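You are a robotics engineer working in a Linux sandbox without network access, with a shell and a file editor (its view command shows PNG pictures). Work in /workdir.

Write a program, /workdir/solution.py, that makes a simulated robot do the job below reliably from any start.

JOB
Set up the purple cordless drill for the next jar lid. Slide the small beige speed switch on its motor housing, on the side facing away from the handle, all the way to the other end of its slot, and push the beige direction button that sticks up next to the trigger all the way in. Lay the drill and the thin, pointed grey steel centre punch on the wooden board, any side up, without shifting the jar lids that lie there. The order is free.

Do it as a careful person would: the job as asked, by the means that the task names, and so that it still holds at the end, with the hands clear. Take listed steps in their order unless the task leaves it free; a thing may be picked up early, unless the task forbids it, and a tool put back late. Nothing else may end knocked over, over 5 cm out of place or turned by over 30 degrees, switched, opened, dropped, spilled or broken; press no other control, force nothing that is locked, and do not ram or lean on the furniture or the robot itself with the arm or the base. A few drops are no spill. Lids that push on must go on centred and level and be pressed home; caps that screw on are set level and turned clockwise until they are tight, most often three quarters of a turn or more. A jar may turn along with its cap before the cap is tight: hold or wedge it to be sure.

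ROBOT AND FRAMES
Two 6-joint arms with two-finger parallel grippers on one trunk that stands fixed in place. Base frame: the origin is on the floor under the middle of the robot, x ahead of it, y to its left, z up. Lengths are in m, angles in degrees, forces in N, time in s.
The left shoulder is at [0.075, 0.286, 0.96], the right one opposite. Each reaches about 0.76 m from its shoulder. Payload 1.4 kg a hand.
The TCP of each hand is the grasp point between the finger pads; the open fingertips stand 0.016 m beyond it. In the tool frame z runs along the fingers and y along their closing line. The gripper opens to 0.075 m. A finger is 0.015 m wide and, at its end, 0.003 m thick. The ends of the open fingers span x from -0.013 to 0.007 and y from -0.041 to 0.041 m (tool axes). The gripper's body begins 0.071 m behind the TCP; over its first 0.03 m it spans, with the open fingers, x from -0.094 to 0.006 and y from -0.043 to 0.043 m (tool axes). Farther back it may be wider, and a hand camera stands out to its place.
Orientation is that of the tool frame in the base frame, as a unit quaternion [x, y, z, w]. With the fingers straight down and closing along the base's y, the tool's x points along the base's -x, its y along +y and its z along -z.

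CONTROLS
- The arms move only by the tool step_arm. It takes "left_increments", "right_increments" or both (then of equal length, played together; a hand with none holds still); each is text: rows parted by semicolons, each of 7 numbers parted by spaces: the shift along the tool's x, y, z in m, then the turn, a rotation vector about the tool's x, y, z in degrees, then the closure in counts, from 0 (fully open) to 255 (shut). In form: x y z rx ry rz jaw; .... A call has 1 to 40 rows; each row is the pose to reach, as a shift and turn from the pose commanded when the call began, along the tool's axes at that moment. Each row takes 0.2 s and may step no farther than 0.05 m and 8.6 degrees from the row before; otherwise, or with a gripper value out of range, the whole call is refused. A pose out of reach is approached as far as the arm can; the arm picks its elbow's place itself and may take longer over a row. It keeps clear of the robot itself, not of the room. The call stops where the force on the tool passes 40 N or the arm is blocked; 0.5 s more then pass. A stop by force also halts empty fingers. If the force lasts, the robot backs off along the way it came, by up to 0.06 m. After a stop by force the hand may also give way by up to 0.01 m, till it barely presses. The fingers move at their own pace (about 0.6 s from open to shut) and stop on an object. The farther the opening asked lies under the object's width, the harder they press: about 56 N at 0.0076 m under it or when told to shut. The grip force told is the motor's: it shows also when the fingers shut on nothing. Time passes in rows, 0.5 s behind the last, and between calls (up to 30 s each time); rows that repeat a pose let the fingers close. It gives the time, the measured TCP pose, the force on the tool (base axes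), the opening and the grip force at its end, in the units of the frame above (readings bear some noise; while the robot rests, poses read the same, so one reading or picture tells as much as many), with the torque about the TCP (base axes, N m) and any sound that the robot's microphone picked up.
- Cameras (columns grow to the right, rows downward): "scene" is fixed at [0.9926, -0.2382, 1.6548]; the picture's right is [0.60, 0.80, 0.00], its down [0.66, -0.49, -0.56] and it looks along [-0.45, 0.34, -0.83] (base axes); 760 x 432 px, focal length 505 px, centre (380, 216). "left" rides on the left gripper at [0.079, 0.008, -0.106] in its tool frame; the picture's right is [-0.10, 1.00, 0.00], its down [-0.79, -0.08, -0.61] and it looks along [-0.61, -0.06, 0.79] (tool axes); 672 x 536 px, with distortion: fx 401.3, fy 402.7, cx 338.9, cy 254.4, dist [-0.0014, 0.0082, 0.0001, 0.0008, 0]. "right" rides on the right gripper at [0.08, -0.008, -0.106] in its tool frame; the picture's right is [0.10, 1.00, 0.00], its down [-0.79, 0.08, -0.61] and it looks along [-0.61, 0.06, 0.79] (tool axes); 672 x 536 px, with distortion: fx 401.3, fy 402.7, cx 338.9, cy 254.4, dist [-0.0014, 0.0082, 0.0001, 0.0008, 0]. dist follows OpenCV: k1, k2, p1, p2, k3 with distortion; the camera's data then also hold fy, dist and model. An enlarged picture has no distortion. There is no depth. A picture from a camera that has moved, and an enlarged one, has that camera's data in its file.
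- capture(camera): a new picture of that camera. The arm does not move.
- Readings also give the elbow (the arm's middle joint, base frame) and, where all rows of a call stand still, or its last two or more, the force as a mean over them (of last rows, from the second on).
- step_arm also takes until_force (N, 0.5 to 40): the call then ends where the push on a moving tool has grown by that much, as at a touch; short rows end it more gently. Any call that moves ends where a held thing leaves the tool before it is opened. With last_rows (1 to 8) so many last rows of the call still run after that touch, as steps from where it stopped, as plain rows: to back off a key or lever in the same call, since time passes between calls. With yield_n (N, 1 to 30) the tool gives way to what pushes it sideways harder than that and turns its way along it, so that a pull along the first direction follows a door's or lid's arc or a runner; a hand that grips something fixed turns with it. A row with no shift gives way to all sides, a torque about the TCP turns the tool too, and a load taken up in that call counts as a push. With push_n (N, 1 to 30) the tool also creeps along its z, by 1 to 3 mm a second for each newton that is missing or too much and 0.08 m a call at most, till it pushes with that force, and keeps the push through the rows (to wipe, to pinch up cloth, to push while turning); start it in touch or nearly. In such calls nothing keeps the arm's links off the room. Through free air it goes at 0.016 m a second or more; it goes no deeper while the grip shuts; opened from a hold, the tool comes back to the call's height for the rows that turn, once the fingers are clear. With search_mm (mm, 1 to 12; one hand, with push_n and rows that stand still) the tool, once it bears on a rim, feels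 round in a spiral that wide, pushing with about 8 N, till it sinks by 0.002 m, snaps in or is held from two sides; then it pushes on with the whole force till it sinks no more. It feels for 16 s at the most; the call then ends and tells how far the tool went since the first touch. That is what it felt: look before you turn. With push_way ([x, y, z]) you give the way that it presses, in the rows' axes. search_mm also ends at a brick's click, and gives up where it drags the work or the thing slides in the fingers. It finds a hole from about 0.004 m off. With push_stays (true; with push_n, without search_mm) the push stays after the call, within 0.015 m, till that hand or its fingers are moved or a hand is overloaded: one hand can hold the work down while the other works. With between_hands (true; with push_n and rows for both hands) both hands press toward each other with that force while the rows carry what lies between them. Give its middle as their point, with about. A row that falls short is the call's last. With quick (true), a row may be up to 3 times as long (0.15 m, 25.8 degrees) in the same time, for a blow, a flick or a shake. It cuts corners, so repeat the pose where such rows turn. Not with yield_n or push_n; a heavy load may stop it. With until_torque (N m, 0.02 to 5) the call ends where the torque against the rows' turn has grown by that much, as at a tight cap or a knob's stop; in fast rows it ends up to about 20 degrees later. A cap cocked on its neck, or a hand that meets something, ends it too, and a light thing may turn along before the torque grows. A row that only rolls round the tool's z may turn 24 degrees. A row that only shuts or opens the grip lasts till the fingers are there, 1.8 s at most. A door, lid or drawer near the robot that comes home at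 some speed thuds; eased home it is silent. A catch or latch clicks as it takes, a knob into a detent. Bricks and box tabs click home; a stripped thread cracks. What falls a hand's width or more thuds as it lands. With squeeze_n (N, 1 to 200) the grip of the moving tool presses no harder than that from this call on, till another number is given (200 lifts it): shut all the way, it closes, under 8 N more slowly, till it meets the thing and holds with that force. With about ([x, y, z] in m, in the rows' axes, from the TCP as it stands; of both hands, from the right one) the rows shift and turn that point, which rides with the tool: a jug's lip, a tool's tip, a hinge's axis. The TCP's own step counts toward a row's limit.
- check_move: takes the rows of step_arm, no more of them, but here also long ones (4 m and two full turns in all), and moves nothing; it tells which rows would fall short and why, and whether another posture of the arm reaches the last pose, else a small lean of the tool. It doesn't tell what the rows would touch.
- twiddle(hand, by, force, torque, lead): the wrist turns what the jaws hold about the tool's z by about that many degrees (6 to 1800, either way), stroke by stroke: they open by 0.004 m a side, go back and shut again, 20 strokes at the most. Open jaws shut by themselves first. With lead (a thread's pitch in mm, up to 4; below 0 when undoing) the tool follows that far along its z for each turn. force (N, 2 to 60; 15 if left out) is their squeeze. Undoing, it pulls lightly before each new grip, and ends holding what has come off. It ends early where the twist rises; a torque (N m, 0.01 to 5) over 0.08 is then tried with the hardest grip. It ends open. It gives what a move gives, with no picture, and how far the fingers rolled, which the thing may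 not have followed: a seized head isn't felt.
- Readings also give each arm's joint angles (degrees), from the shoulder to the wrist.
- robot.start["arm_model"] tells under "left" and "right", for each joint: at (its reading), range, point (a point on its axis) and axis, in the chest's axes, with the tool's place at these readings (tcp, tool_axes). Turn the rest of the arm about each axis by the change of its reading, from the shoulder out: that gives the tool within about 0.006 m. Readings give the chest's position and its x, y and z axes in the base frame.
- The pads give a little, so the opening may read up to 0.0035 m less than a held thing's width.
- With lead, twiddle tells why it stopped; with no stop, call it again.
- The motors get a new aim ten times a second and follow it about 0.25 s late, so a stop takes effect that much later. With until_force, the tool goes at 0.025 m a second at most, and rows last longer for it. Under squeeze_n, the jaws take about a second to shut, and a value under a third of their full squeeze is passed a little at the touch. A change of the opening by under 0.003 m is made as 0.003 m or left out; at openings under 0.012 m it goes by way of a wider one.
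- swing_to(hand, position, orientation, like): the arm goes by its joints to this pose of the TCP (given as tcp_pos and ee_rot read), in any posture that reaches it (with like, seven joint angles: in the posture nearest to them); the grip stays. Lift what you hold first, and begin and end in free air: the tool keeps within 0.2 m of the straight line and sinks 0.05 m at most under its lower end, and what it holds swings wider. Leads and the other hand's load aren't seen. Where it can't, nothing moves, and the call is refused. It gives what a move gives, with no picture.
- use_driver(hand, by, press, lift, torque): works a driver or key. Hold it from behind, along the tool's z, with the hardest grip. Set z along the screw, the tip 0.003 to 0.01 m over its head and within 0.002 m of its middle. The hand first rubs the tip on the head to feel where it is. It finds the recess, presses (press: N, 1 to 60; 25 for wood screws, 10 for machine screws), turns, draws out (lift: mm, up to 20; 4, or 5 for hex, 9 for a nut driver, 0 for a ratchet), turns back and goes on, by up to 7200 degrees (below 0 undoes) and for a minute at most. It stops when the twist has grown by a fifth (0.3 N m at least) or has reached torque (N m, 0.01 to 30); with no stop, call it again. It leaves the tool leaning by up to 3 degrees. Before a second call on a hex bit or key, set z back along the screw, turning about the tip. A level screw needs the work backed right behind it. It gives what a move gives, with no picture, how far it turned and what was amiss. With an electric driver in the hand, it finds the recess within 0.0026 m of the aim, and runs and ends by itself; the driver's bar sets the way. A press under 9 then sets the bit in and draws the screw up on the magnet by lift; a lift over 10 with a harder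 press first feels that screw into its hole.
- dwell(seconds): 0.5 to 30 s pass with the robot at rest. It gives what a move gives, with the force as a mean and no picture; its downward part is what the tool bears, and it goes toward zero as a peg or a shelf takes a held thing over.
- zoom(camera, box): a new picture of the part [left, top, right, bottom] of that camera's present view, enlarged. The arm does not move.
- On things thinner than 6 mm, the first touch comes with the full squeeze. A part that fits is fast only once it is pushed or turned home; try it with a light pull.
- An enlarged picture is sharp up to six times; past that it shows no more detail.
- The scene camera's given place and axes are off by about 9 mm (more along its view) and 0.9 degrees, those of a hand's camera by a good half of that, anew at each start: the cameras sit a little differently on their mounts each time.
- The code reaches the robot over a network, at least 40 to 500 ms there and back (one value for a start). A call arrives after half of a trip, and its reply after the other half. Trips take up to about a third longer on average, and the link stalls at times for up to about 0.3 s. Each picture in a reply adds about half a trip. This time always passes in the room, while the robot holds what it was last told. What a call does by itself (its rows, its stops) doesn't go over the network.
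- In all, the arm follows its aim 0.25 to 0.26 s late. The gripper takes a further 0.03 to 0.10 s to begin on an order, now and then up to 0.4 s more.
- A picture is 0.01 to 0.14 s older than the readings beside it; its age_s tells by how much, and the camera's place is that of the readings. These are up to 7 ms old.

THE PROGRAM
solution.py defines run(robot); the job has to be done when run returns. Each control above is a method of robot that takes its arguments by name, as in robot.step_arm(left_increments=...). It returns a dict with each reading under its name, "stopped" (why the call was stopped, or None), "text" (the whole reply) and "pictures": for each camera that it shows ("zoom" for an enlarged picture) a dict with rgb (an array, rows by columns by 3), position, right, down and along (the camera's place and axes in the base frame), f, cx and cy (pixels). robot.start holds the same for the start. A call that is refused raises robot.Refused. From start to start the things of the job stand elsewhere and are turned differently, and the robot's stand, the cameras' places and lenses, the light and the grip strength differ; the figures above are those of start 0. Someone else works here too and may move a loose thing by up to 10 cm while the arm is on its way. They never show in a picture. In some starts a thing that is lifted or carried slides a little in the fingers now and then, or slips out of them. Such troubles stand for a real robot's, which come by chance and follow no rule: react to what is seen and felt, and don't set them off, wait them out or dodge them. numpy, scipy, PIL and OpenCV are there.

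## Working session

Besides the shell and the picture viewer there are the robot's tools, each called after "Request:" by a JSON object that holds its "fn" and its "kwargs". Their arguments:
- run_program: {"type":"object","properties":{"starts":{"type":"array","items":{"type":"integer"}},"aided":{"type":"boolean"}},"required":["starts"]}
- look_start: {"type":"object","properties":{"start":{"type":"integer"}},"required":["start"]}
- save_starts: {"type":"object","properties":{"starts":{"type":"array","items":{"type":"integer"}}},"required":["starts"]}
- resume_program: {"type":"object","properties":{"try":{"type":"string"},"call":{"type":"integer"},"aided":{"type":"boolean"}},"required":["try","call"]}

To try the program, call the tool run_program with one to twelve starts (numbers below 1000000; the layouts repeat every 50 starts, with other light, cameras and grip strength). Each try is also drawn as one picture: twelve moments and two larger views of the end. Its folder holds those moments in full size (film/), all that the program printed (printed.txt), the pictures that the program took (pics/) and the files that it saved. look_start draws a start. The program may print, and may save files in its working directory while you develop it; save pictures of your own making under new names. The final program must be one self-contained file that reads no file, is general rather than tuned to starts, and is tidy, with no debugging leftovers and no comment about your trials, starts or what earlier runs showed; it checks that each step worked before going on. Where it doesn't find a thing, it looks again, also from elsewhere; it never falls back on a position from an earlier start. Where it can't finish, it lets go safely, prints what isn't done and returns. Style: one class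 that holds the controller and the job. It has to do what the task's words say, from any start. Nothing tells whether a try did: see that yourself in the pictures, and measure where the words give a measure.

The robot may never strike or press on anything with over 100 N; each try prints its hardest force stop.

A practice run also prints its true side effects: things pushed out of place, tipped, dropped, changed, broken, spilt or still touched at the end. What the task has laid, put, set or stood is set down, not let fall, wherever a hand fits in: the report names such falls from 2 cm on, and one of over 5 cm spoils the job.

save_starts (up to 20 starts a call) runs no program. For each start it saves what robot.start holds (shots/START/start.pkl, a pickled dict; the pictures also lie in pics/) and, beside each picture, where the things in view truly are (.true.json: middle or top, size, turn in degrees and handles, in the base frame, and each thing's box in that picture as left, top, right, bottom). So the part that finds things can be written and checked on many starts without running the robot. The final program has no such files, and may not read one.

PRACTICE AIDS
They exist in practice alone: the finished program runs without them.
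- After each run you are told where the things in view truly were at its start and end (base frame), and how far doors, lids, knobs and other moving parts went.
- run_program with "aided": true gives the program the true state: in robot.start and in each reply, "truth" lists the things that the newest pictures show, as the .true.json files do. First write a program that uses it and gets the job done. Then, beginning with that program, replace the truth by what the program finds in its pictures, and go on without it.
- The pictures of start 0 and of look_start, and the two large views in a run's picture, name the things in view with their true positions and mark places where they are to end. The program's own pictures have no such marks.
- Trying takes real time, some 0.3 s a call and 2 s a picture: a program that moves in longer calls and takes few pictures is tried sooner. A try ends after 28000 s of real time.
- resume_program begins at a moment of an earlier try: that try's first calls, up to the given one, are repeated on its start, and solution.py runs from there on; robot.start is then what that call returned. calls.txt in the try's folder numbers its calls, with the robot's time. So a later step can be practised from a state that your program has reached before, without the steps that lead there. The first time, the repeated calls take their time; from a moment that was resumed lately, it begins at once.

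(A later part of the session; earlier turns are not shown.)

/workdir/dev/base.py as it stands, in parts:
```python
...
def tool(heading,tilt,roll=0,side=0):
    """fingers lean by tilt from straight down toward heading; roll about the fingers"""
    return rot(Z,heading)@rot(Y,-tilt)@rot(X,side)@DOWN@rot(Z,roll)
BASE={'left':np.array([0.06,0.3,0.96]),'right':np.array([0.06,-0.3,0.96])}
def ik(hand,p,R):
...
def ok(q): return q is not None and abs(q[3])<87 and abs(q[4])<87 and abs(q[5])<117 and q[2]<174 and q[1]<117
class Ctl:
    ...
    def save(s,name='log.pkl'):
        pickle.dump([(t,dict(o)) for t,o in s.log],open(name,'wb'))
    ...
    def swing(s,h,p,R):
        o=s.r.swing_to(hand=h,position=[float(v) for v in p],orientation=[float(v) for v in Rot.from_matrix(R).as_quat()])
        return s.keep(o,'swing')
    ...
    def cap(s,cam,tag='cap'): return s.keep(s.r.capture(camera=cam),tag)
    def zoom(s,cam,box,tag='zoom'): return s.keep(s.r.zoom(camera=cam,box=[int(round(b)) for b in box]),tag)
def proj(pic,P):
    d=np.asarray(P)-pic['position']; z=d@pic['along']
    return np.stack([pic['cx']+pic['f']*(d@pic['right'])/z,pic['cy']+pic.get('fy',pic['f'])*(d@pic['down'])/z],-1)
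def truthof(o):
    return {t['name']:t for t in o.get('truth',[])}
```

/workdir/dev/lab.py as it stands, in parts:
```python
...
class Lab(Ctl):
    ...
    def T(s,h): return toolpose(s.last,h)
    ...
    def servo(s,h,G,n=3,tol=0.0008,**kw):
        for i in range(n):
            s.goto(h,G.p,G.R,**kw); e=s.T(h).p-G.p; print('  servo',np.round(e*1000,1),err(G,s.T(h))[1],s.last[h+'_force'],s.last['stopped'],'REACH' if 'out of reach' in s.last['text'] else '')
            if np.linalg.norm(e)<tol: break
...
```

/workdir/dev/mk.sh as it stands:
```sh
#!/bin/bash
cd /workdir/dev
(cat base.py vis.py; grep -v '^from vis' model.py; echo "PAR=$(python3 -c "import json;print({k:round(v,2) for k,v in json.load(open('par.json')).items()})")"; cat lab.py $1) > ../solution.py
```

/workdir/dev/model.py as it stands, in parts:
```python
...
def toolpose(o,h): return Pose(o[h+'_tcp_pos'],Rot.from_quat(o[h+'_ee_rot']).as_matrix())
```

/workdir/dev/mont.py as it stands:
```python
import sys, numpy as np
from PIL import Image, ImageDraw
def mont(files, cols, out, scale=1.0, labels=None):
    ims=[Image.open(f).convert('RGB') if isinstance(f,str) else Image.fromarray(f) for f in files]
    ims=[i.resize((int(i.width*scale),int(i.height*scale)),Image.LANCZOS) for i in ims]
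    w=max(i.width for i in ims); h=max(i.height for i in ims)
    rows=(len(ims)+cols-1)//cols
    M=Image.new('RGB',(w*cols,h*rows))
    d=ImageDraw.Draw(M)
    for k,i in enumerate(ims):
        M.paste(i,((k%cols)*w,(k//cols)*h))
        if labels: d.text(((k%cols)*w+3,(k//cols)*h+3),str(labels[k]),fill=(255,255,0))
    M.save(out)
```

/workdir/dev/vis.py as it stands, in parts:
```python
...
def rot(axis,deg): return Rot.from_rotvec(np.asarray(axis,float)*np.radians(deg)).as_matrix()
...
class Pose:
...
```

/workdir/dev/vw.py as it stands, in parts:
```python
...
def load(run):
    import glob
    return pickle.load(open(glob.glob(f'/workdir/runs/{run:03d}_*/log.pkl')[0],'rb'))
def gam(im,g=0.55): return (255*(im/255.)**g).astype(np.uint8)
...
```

Request:
{"fn": "run_program", "kwargs": {"starts": [23], "aided": true}}

```text
start 23: the program crashed; ended at 22 s after 16 calls; force stops 0; side effects: drill is still touched; picture: runs/013_start23/film.png
truly, at the start (base frame, m): drill speed switch middle [0.322, -0.174, 0.793], slid to 0.0 (shut 0.0, open 0.009); drill direction switch middle [0.383, -0.182, 0.797], slid to 0.004 (shut -0.004, open 0.004); cordless drill middle [0.412, -0.188, 0.793], turned 90.0 degrees; backing board top [0.734, 0.053, 0.793], turned 179.0 degrees; centre punch middle [0.491, 0.295, 0.765], turned 123.0 degrees; pine backing board middle [0.684, 0.053, 0.776], turned 179.0 degrees; drill chuck middle [0.351, -0.091, 0.793], turned to -0.0 degrees (shut 0.0, open 360.0); drill trigger middle [0.401, -0.165, 0.793], slid to -0.0 (shut 0.0, open 0.007); battery pack middle [0.509, -0.194, 0.793], turned 90.0 degrees; screw band middle [0.526, -0.007, 0.801], turned -106.0 degrees; pilot-holed jar lid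 middle [0.526, -0.007, 0.796], turned -106.0 degrees; screw band middle [0.62, 0.095, 0.801], turned -120.0 degrees; drilled jar lid middle [0.62, 0.095, 0.796], turned -120.0 degrees
truly, at the end (base frame, m): drill speed switch middle [0.335, -0.18, 0.838], slid to -0.0 (shut 0.0, open 0.009); drill direction switch middle [0.387, -0.185, 0.871], slid to 0.004 (shut -0.004, open 0.004); cordless drill middle [0.414, -0.191, 0.882], turned 87.0 degrees; backing board top [0.734, 0.053, 0.793], turned 179.0 degrees; centre punch middle [0.491, 0.295, 0.765], turned 123.0 degrees; pine backing board middle [0.684, 0.053, 0.776], turned 179.0 degrees; drill trigger middle [0.406, -0.168, 0.873], slid to -0.0 (shut 0.0, open 0.007); battery pack middle [0.5, -0.195, 0.927], turned 87.0 degrees; drill chuck middle [0.365, -0.096, 0.84], turned to -0.0 degrees (shut 0.0, open 360.0); screw band middle [0.526, -0.007, 0.801], turned -106.0 degrees; pilot-holed jar lid middle [0.526, -0.007, 0.796], turned -106.0 degrees; clippers handle middle [0.713, -0.3, 0.765], turned to 20.0 degrees (shut 0.0, open 20.0); original almond milk bottle middle [0.56, -0.53, 0.871], turned -105.0 degrees; wire clippers middle [0.749, -0.312, 0.765], turned 70.0 degrees; screw band middle [0.62, 0.095, 0.801], turned -120.0 degrees; drilled jar lid middle [0.62, 0.095, 0.796], turned -120.0 degrees
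truly, parts that move: drill speed switch slides from 0 (shut) to 9 (open) mm: 0 at the start, 0 to 0 on the way, -0 at the end; drill direction switch slides from -4 (shut) to 4 (open) mm: 4 at the start, 4 to 4 on the way, 4 at the end; drill chuck turns from 0 (shut) to 360 (open) degrees: -0 at the start, -0 to -0 on the way, -0 at the end; drill trigger slides from 0 (shut) to 7 (open) mm: -0 at the start, -0 to -0 on the way, -0 at the end; clippers handle turns from 0 (shut) to 20 (open) degrees: 20 at the start, 20 to 20 on the way, 20 at the end
{'at': [27.9, 10.01, 0.0, 92.54, 77.41, 89.57, 27.7], 'range': [[-148.0, 173.0], [-88.0, 118.0], [0.0, 0.0], [2.0, 175.0], [-88.0, 88.0], [2.0, 178.0], [-118.0, 118.0]], 'point': [[0.06, -0.3, -0.0409], [0.0777, -0.2906, 0.0], [0.0777, -0.2906, 0.0], [0.1182, -0.2691, 0.26], [0.3411, -0.1511, 0.2653], [0.3761, -0.1327, 0.1913], [0.3411, -0.1509, 0.156]], 'axis': [[0.0, 0.0, 1.0], [-0.4679, 0.8838, 0.0], [0.0, 0.0, 0.0], [-0.4679, 0.8838, 0.0], [-0.4679, 0.8838, 0.0], [-0.8838, -0.4679, -0.0007], [-0.0029, 0.0069, -1.0]], 'slides': [False, False, False, False, False, False, False], 'tcp': [0.2967, -0.1502, 0.0251], 'tool_axes': [[-1.0, -0.0035, 0.0029], [-0.0035, 1.0, 0.0069], [-0.0029, 0.0069, -1.0]]}
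  servo [-0.   2.   4.6] [-0.7 -0.1 -0.3] [-0.5, 1.1, 1.1] None 
  servo [-0.2 -0.1 -1.7] [-0.1 -0.   0. ] [-3.6, 0.5, 2.1] None 
look 0 right [ 0.4138 -0.1949  0.7886] 93.0 change [1.8 6.1 5.6] [ 1.2  3.4 -3. ] q 0.46 0.6 tool in drill [ 4.7071 28.8136 89.6033]
  servo [-4.  -2.7 -2.7] [0.8 0.8 0.1] [-5.3, -1.6, 0.8] None 
  servo [ 2.8 -0.4 -0.2] [-0.1 -0.4  0.2] [0.5, 0.2, 0.6] None 
look 1 right [ 0.4139 -0.1932  0.7895] 93.0 change [ 1.6 -0.2  1. ] [ 0.2  0.1 -0.1] q 0.52 0.55 tool in drill [-5.6316 -1.4505 42.4746]
  servo [-3.1 -0.8  1.3] [ 0.4 -0.1  0.2] [-5.3, -0.5, 1.1] None 
  servo [0.9 0.8 0. ] [-0.2  0.2 -0.3] [-4.0, -1.5, 1.0] None 
  servo [3.3 1.8 0.7] [-0.4 -0.4 -0. ] [-0.8, 0.6, 1.1] None 
grip t 14.2 right [0.4409, -0.2005, 0.7907] F [0.9, 1.5, 0.4] M [-0.36, 0.21, -0.09] w 0.0422 54.7 q [19.0, 27.3, 0.0, 119.3, 7.9, 106.4, 23.2] None []
got [-0.1438 -3.0866  0.8713]
  servo [-8.  -3.2 -5.1] [ 0.8  1.5 -0.8] [1.0, -0.4, -12.5] None 
  servo [-2.2 -1.4  1.2] [ 0.5  0.4 -0.5] [-1.0, -1.1, -12.4] None 
RESULT G1 t30 lift (63, [0.802, 0.961], [0.414, -0.191, 0.882], 87.0, -0.0, [0.5, -0.195, 0.927], [0.365, -0.096, 0.84]) [-0.0022 -0.0014  0.1112] [-1.0, -1.1, -12.4] 0.0422
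Traceback (most recent call last):
  File "solution.py", line 325, in run
    D=trial(c,h,D,G(-0.018,-102,30),'G1 t30')
  File "solution.py", line 316, in trial
    uv=proj(c.last['pictures']['scene'],c.T(h).p); c.zoom('scene',[uv[0]-160,max(uv[1]-110,0),uv[0]+160,min(uv[1]+70,430)]); c.cap(h)
            ~~~~~~~~~~~~~~~~~~^^^^^^^^^
KeyError: 'scene'
```

```bash
cd /workdir; cut -c1-1250 runs/013*/printed.txt | sed -e 's/ q \[.*\] None \[\]//' | grep -E 'RESULT|got|grip|REACH|range|look'; cd dev; python3 - <<'E'
from vw import *
L=load(13); ims=[]
for k,(t,o) in enumerate(L):
    if t=='zoom': ims+=[gam(o['pictures']['zoom']['rgb'],0.7),gam(list(L[k+1][1]['pictures'].values())[0]['rgb'],0.7)]
mont([cv2.resize(i,(int(i.shape[1]*400/i.shape[0]),400)) for i in ims],2,'../view/a.png',0.9)
E
```

```text
{'at': [27.9, 10.01, 0.0, 92.54, 77.41, 89.57, 27.7], 'range': [[-148.0, 173.0], [-88.0, 118.0], [0.0, 0.0], [2.0, 175.0], [-88.0, 88.0], [2.0, 178.0], [-118.0, 118.0]], 'point': [[0.06, -0.3, -0.0409], [0.0777, -0.2906, 0.0], [0.0777, -0.2906, 0.0], [0.1182, -0.2691, 0.26], [0.3411, -0.1511, 0.2653], [0.3761, -0.1327, 0.1913], [0.3411, -0.1509, 0.156]], 'axis': [[0.0, 0.0, 1.0], [-0.4679, 0.8838, 0.0], [0.0, 0.0, 0.0], [-0.4679, 0.8838, 0.0], [-0.4679, 0.8838, 0.0], [-0.8838, -0.4679, -0.0007], [-0.0029, 0.0069, -1.0]], 'slides': [False, False, False, False, False, False, False], 'tcp': [0.2967, -0.1502, 0.0251], 'tool_axes': [[-1.0, -0.0035, 0.0029], [-0.0035, 1.0, 0.0069], [-0.0029, 0.0069, -1.0]]}
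look 0 right [ 0.4138 -0.1949  0.7886] 93.0 change [1.8 6.1 5.6] [ 1.2  3.4 -3. ] q 0.46 0.6 tool in drill [ 4.7071 28.8136 89.6033]
look 1 right [ 0.4139 -0.1932  0.7895] 93.0 change [ 1.6 -0.2  1. ] [ 0.2  0.1 -0.1] q 0.52 0.55 tool in drill [-5.6316 -1.4505 42.4746]
grip t 14.2 right [0.4409, -0.2005, 0.7907] F [0.9, 1.5, 0.4] M [-0.36, 0.21, -0.09] w 0.0422 54.7
got [-0.1438 -3.0866  0.8713]
RESULT G1 t30 lift (63, [0.802, 0.961], [0.414, -0.191, 0.882], 87.0, -0.0, [0.5, -0.195, 0.927], [0.365, -0.096, 0.84]) [-0.0022 -0.0014  0.1112] [-1.0, -1.1, -12.4] 0.0422
    got = runpy.run_path("solution.py")["run"](Robot())Traceback (most recent call last):
  File "<stdin>", line 2, in <module>
  File "/workdir/dev/vw.py", line 5, in load
    return pickle.load(open(glob.glob(f'/workdir/runs/{run:03d}_*/log.pkl')[0],'rb'))
                            ~~~~~~~~~~~~~~~~~~~~~~~~~~~~~~~~~~~~~~~~~~~~~~~^^^
IndexError: list index out of range
```

View /workdir/view/a.png

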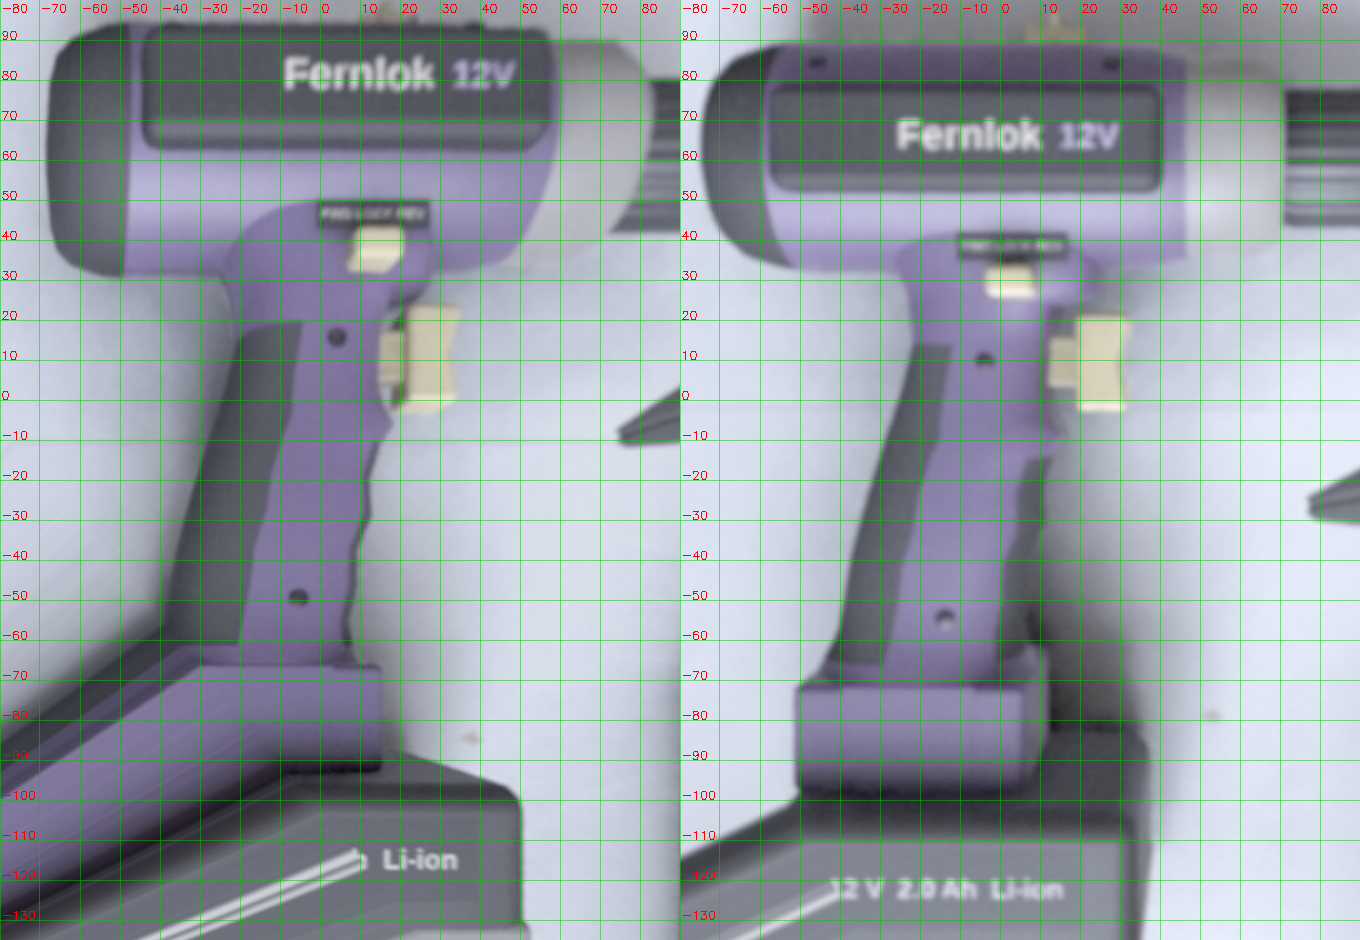

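```bash
cd /workdir/dev; sed -i "s/uv=proj(c.last\['pictures'\]\['scene'\],c.T(h).p)/uv=proj(c.r.start['pictures']['scene'],c.T(h).p)/; /arm_model/d" e9.py; ./mk.sh e9.py
```

```text
(no output)
```

Request:
{"fn": "run_program", "kwargs": {"starts": [23], "aided": true}}

```text
start 23: the program ran to its end; ended at 167 s after 121 calls; force stops 1, the hardest at 40 N; side effects: none; picture: runs/014_start23/film.png
truly, at the start (base frame, m): drill speed switch middle [0.322, -0.174, 0.793], slid to 0.0 (shut 0.0, open 0.009); drill direction switch middle [0.383, -0.182, 0.797], slid to 0.004 (shut -0.004, open 0.004); cordless drill middle [0.412, -0.188, 0.793], turned 90.0 degrees; backing board top [0.734, 0.053, 0.793], turned 179.0 degrees; centre punch middle [0.491, 0.295, 0.765], turned 123.0 degrees; pine backing board middle [0.684, 0.053, 0.776], turned 179.0 degrees; drill chuck middle [0.351, -0.091, 0.793], turned to -0.0 degrees (shut 0.0, open 360.0); drill trigger middle [0.401, -0.165, 0.793], slid to -0.0 (shut 0.0, open 0.007); battery pack middle [0.509, -0.194, 0.793], turned 90.0 degrees; screw band middle [0.526, -0.007, 0.801], turned -106.0 degrees; pilot-holed jar lid middle [0.526, -0.007, 0.796], turned -106.0 degrees; screw band middle [0.62, 0.095, 0.801], turned -120.0 degrees; drilled jar lid middle [0.62, 0.095, 0.796], turned -120.0 degrees
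truly, at the end (base frame, m): drill speed switch middle [0.369, -0.266, 0.793], slid to 0.0 (shut 0.0, open 0.009); drill direction switch middle [0.384, -0.207, 0.797], slid to 0.004 (shut -0.004, open 0.004); cordless drill middle [0.393, -0.178, 0.793], turned 174.0 degrees; backing board top [0.734, 0.053, 0.793], turned 179.0 degrees; centre punch middle [0.491, 0.295, 0.765], turned 123.0 degrees; pine backing board middle [0.684, 0.053, 0.776], turned 179.0 degrees; battery pack middle [0.409, -0.083, 0.793], turned 173.0 degrees; drill trigger middle [0.369, -0.186, 0.793], slid to -0.0 (shut 0.0, open 0.007); drill chuck middle [0.289, -0.228, 0.793], turned to -13.8 degrees (shut 0.0, open 360.0); screw band middle [0.526, -0.007, 0.801], turned -106.0 degrees; pilot-holed jar lid middle [0.526, -0.007, 0.796], turned -106.0 degrees; screw band middle [0.62, 0.095, 0.801], turned -120.0 degrees; drilled jar lid middle [0.62, 0.095, 0.796], turned -120.0 degrees; bottle cap middle [0.56, -0.53, 0.977], turned -105.0 degrees; clippers handle middle [0.713, -0.3, 0.765], turned to 20.0 degrees (shut 0.0, open 20.0); original almond milk bottle middle [0.56, -0.53, 0.871], turned -105.0 degrees
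truly, parts that move: drill speed switch slides from 0 (shut) to 9 (open) mm: 0 at the start, 0 to 0 on the way, 0 at the end; drill direction switch slides from -4 (shut) to 4 (open) mm: 4 at the start, 4 to 4 on the way, 4 at the end; drill chuck turns from 0 (shut) to 360 (open) degrees: -0 at the start, -13.8 to 0.5 on the way, -13.8 at the end; drill trigger slides from 0 (shut) to 7 (open) mm: -0 at the start, -0 to -0 on the way, -0 at the end; clippers handle turns from 0 (shut) to 20 (open) degrees: 20 at the start, 20 to 20 on the way, 20 at the end
0.1] [2.0, -0.9, -8.0] None 
  servo [ -9.2 -19.3  25. ] [ 1.3 -5.2  0.9] [-6.0, 6.4, -3.7] None 
  servo [ -5.2 -14.6  16. ] [ 1.2 -4.1  1.1] [0.1, 0.9, 0.9] None 
  servo [ -4.3 -14.1  15.1] [ 0.7 -3.9  0.7] [4.2, -3.4, 2.5] None 
RESULT G2 t38 down (91, [0.752, 0.851], [0.354, -0.157, 0.802], 168.0, -0.0, [0.379, -0.064, 0.802], [0.249, -0.198, 0.778]) [4.2, -3.4, 2.5] [-0.0043 -0.0141  0.0151]
RESULT G2 t38 free (90, [0.76, 0.827], [0.365, -0.159, 0.793], 169.0, -0.0, [0.389, -0.065, 0.793], [0.258, -0.201, 0.793])
  servo [1.4 2.3 3. ] [ 0.3 -0.2  0.4] [6.1, -6.4, -0.3] None 
  servo [-0.2  1.   1.3] [ 0.1  0.  -0. ] [0.0, 1.2, -0.7] None 
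look 8 left [ 0.3648 -0.1657  0.794 ] 169.1 change [-2.1  6.  -8.8] [ 0.9  0.4 -0.2] q 0.67 0.59 tool in drill [ 20.7959 -72.6694 100.2033]
  servo [-1.5  4.5  4.1] [-0.2  0.1  0. ] [-4.1, 5.3, 0.2] None 
  servo [ 0.7 -0.7  0.5] [-0.4  0.  -0. ] [-2.4, 4.9, 0.7] None 
look 9 left [ 0.3641 -0.1652  0.7947] 169.1 change [ 0.8 -0.3  0.6] [-0.1 -0.3  0. ] q 0.52 0.53 tool in drill [ -2.5607 -47.9977  34.4127]
  servo [-0.1  2.7  8.9] [-0.1  0.  -0.1] [2.0, -0.9, -0.2] stopped in row 2 (left hand): the force on the tool passed its limit at 40 N (the readings are from after the stop); the commanded pose is now the measured one 
  servo [-0.1  1.8  8.2] [-0.2 -0.1  0. ] [-3.7, 5.5, 3.1] None 
  servo [-0.   1.4  7.5] [ 0.3  0.2 -0.1] [-4.7, 8.1, 7.1] None 
grip t 143.5 left [0.3823, -0.1415, 0.792] F [-3.6, 5.5, 5.6] M [0.2, 0.28, -0.08] w 0.0409 54.7 q [55.6, 50.6, 0.0, 79.1, 22.0, 82.8, -58.9] None []
got [-0.0762  2.0086  7.1389]
  servo [-10.2  18.3 -25.7] [ 3.9  3.7 -0.3] [-1.1, 1.3, -15.5] None 
  servo [ -6.2  11.2 -12.5] [2.4 2.9 0.7] [-3.1, 1.8, -16.7] None 
RESULT G2 t20 side 20 lift (62, [0.783, 0.956], [0.361, -0.148, 0.869], 171.0, -0.0, [0.369, -0.064, 0.917], [0.265, -0.186, 0.818]) [-0.0062  0.0112  0.0975] [-3.1, 1.8, -16.7] 0.0404
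  servo [  7.3 -20.6  38.5] [-2.3 -2.9 -0.3] [-0.6, 1.4, -8.8] None 
  servo [ 10.3 -27.7  35.8] [-3.9 -5.2 -0.2] [0.3, 3.1, -1.3] None 
  servo [ 18.3 -21.1  15.5] [-5.5 -2.7  0. ] [-1.1, 0.8, -2.3] None 
  servo [ 16.7 -18.4  13.3] [-5.2 -2.6  0.3] [5.5, -6.4, -1.8] None 
RESULT G2 t20 side 20 down (90, [0.753, 0.849], [0.385, -0.178, 0.801], 172.0, -0.0, [0.405, -0.084, 0.802], [0.282, -0.225, 0.779]) [5.5, -6.4, -1.8] [ 0.0167 -0.0184  0.0133]
RESULT G2 t20 side 20 free (90, [0.76, 0.826], [0.393, -0.178, 0.793], 174.0, -0.0, [0.409, -0.083, 0.793], [0.289, -0.228, 0.793])
```

```bash
cd /workdir; cut -c1-250 runs/014*/printed.txt | sed -e 's/ q \[.*\] None \[\]//' | grep -E 'RESULT|got|grip|REACH|range|look'; cd dev; python3 - <<'E'
from vw import *
L=load(14); ims=[]
for k,(t,o) in enumerate(L):
    if t=='zoom': ims+=[gam(o['pictures']['zoom']['rgb'],0.7),gam(list(L[k+1][1]['pictures'].values())[0]['rgb'],0.7)]
mont([cv2.resize(i,(int(i.shape[1]*400/i.shape[0]),400)) for i in ims],2,'../view/a.png',0.9)
E
```

```text
look 0 right [ 0.4138 -0.1949  0.7886] 93.0 change [1.8 6.1 5.6] [ 1.2  3.4 -3. ] q 0.46 0.6 tool in drill [ 4.7071 28.8136 89.6033]
look 1 right [ 0.4135 -0.1924  0.7896] 93.1 change [2.4 0.2 1.1] [0.2 0.1 0. ] q 0.49 0.55 tool in drill [-7.2001 -0.446  43.0897]
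grip t 14.2 right [0.4388, -0.2001, 0.7899] F [-3.8, -0.5, 0.7] M [-0.13, -0.04, 0.0] w 0.0421 55.0
got [-0.3758 -1.4045 -0.0388]
RESULT G1 t30 lift (61, [0.796, 0.96], [0.413, -0.192, 0.878], 87.0, -0.0, [0.497, -0.194, 0.926], [0.364, -0.098, 0.834]) [-0.0042 -0.0017  0.1084] [0.5, -0.6, -13.4] 0.042
RESULT G1 t30 down (90, [0.76, 0.826], [0.417, -0.184, 0.793], 89.0, -0.0, [0.514, -0.193, 0.793], [0.359, -0.085, 0.793]) [6.3, 1.9, -4.5] [0.004  0.004  0.0008]
RESULT G1 t30 free (90, [0.76, 0.826], [0.417, -0.184, 0.793], 89.0, -0.0, [0.514, -0.193, 0.793], [0.359, -0.085, 0.793])
look 2 right [ 0.4169 -0.1855  0.7844] 91.9 change [ 2.6 -3.4 -5.5] [-1.   2.1 -0.7] q 0.38 0.54 tool in drill [-58.3531   0.3595  86.4817]
look 3 right [ 0.4172 -0.1833  0.7856] 92.2 change [ 2.2 -0.4  1.2] [0.3 0.4 0.3] q 0.46 0.55 tool in drill [-32.0152  -9.1893  39.6566]
grip t 47.6 right [0.4471, -0.1871, 0.7835] F [-6.7, -4.5, 11.6] M [-0.56, -0.09, -0.13] w 0.0426 54.5
got [ 2.7947 -6.343  -1.0128]
RESULT G1 t10 side-30 lift (66, [0.809, 0.952], [0.427, -0.175, 0.881], 74.0, -0.0, [0.511, -0.202, 0.92], [0.399, -0.068, 0.848]) [-0.0016 -0.0027  0.108 ] [0.4, -0.4, -13.4] 0.043
RESULT G1 t10 side-30 down (90, [0.759, 0.83], [0.421, -0.17, 0.795], 88.0, -0.0, [0.517, -0.18, 0.795], [0.364, -0.07, 0.791]) [2.7, 3.3, -0.8] [-0.0008  0.006   0.0023]
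RESULT G1 t10 side-30 free (90, [0.76, 0.826], [0.421, -0.172, 0.793], 88.0, -0.0, [0.517, -0.182, 0.793], [0.364, -0.072, 0.793])
look 4 right [ 0.4191 -0.1755  0.7888] 92.0 change [1.9 1.2 0.7] [ 0.9  2.1 -0. ] q 0.42 0.58 tool in drill [-9.4415  3.0798 96.0556]
look 5 right [ 0.4202 -0.1745  0.7902] 92.1 change [ 0.9 -1.1  1.4] [0.1 0.2 0.1] q 0.51 0.54 tool in drill [ -5.8879 -11.9725  44.6163]
grip t 80.9 right [0.4395, -0.1831, 0.7855] F [-1.7, 0.2, -0.2] M [0.0, 0.02, -0.01] w 0.0414 55.2
got [-1.3581  0.2477 -2.8193]
look 6 left [ 0.3613 -0.149   0.7957] 170.4 change [ 0.3 -8.8  6. ] [0.8 0.4 0.6] q 0.6 0.76 tool in drill [-19.6703 -91.6186  57.8914]
look 7 left [ 0.3601 -0.1466  0.796 ] 170.3 change [ 1.6 -2.2  0.4] [-0.6 -0.5 -0.2] q 0.45 0.56 tool in drill [-17.9674 -53.7821  24.5497]
grip t 108.8 left [0.3753, -0.1253, 0.7804] F [1.8, 0.2, 0.8] M [-0.09, 0.0, -0.01] w 0.0396 55.0
got [-2.321   1.9158 -0.1282]
RESULT G2 t38 lift (80, [0.83, 0.961], [0.366, -0.136, 0.895], 168.0, -0.0, [0.387, -0.043, 0.913], [0.265, -0.175, 0.858]) [0.0036 0.006  0.1169] [12.8, -9.2, -9.2] 0.039
RESULT G2 t38 down (91, [0.752, 0.851], [0.354, -0.157, 0.802], 168.0, -0.0, [0.379, -0.064, 0.802], [0.249, -0.198, 0.778]) [4.2, -3.4, 2.5] [-0.0043 -0.0141  0.0151]
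RESULT G2 t38 free (90, [0.76, 0.827], [0.365, -0.159, 0.793], 169.0, -0.0, [0.389, -0.065, 0.793], [0.258, -0.201, 0.793])
look 8 left [ 0.3648 -0.1657  0.794 ] 169.1 change [-2.1  6.  -8.8] [ 0.9  0.4 -0.2] q 0.67 0.59 tool in drill [ 20.7959 -72.6694 100.2033]
look 9 left [ 0.3641 -0.1652  0.7947] 169.1 change [ 0.8 -0.3  0.6] [-0.1 -0.3  0. ] q 0.52 0.53 tool in drill [ -2.5607 -47.9977  34.4127]
grip t 143.5 left [0.3823, -0.1415, 0.792] F [-3.6, 5.5, 5.6] M [0.2, 0.28, -0.08] w 0.0409 54.7
got [-0.0762  2.0086  7.1389]
RESULT G2 t20 side 20 lift (62, [0.783, 0.956], [0.361, -0.148, 0.869], 171.0, -0.0, [0.369, -0.064, 0.917], [0.265, -0.186, 0.818]) [-0.0062  0.0112  0.0975] [-3.1, 1.8, -16.7] 0.0404
RESULT G2 t20 side 20 down (90, [0.753, 0.849], [0.385, -0.178, 0.801], 172.0, -0.0, [0.405, -0.084, 0.802], [0.282, -0.225, 0.779]) [5.5, -6.4, -1.8] [ 0.0167 -0.0184  0.0133]
RESULT G2 t20 side 20 free (90, [0.76, 0.826], [0.393, -0.178, 0.793], 174.0, -0.0, [0.409, -0.083, 0.793], [0.289, -0.228, 0.793])
```

View /workdir/view/a.png

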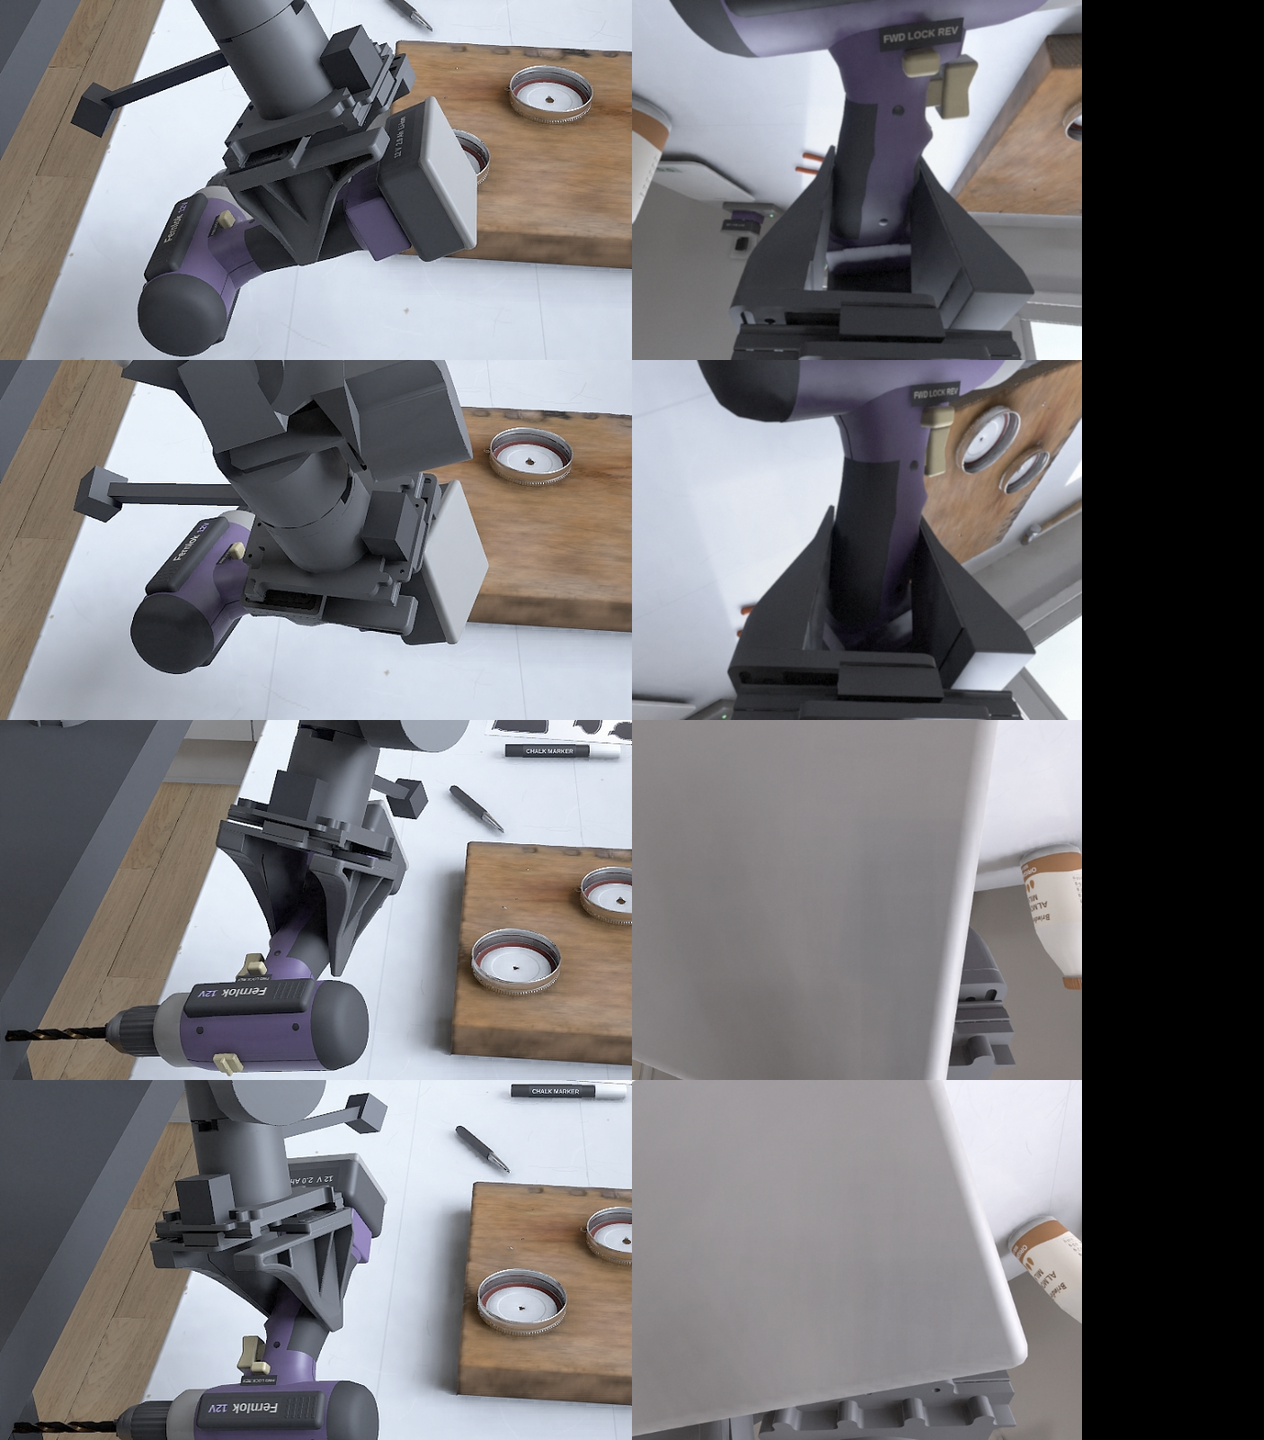

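```bash
cd /workdir/dev
cat > e10.py <<'E'
def run(robot):
    c=Lab(robot); T=truthof(robot.start)
    c.swing('left',(0.15,0.55,1.03),tool(50,0)); c.swing('right',(0.15,-0.55,1.03),tool(-50,0))
    o=c.cap('scene','scene'); pic=o['pictures']['scene']; T.update(truthof(o))
    for n in ('centre punch','chalk marker'):
        if n in T:
            uv=proj(pic,np.array(T[n]['centre'])); w=0.11*pic['f']/np.linalg.norm(np.array(T[n]['centre'])-pic['position'])
            b=[max(uv[0]-w,0),max(uv[1]-w*.7,0),min(uv[0]+w,760),min(uv[1]+w*.7,432)]
            if b[2]>b[0]+20 and b[3]>b[1]+20: c.zoom('scene',b,'zoom '+n)
    P=T['centre punch']; best=[]
    for h in ('left','right'):
        for hd in (P['yaw'],P['yaw']+180):
            for t in (0,15,30):
                G=Pose(P['centre'],tool(hd,t))@Pose((0,0,-0.11)); q=ik(h,G.p,G.R)
                if ok(q) and G(np.array([0.085,0,-0.115]))[0]>0.1: best.append((abs(q[5])/60+q[6]*10+t/30,h,G))
    _,h,G=min(best,key=lambda b:b[0])
    c.swing(h,G.p+[0,0,0.05],G.R); c.servo(h,G,n=1); c.cap(h,'punch'); c.servo(h,G@Pose((0,0,0.055)),n=1); c.cap(h,'punch')
    c.save()
E
./mk.sh e10.py; python3 - <<'E'
from vw import *
from model import toolpose
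def joints(hand,p,R):
    q=ik(hand,p,R); H=rot(Z,q[0]); B=BASE[hand]; sh=B+H@[0.02,0,0]
    el=sh+H@rot(Y,q[1])@[0,0,0.264]; w5=p-0.0439*R[:,0]-0.1663*R[:,2]; fw=H@rot(Y,q[1]+q[2]+q[3]-90)@X; w4=w5-0.074*fw
    return [(Z,B),(H@Y,sh),(H@Y,el),(H@Y,w4),(np.cross(fw,H@Y),w5),(R[:,2],w5)]
for run in (11,):
  L=load(run); prev=None
  for k,(t,o) in enumerate(L):
    for h in ('left','right'):
        if t=='dwell' and 0.03<o[h+'_width']<0.05:
            j=k-1
            while not(L[j][0]=='step' and L[j][1][h+'_tcp_pos'][2]<0.80): j-=1
            T0=toolpose(L[j][1],h); T1=toolpose(o,h); qc=ik(h,T0.p+[0,0,0.09],T0.R); qm=ik(h,T1.p,T1.R)
            com=np.array(truthof(L[k+1][1])['cordless drill']['centre'])
            tau=[np.dot(a,np.cross(com-p,[0,0,-10.5])) for a,p in joints(h,T1.p,T1.R)]
            print(h,'dq',np.round((qm-qc)[:6],1),'tau',np.round(tau,2),'pred',np.round(np.degrees(np.array(tau)/[80,80,80,10,10,10]),1))
E
```

```text
right dq [-0.1  4.   2.4 -2.6 -0.4  0.4] tau [ 0.    3.6   2.11 -0.33 -0.09  0.03] pred [ 0.   2.6  1.5 -1.9 -0.5  0.2]
right dq [0.1 3.4 2.8 2.1 0.6 0.1] tau [0.   3.4  2.48 0.21 0.16 0.05] pred [0.  2.4 1.8 1.2 0.9 0.3]
right dq [ 0.1  4.2  1.8 -2.3 -0.5  0.5] tau [ 0.    3.64  2.15 -0.33 -0.08  0.04] pred [ 0.   2.6  1.5 -1.9 -0.5  0.2]
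left dq [-0.   4.7  2.1 -0.5  1.9  0.1] tau [0.   5.16 2.88 0.26 0.67 0.07] pred [0.  3.7 2.1 1.5 3.8 0.4]
left dq [ 0.   3.2  2.2 -0.4  0.8 -0.1] tau [0.   5.1  2.76 0.11 0.41 0.04] pred [0.  3.7 2.  0.6 2.3 0.2]
```

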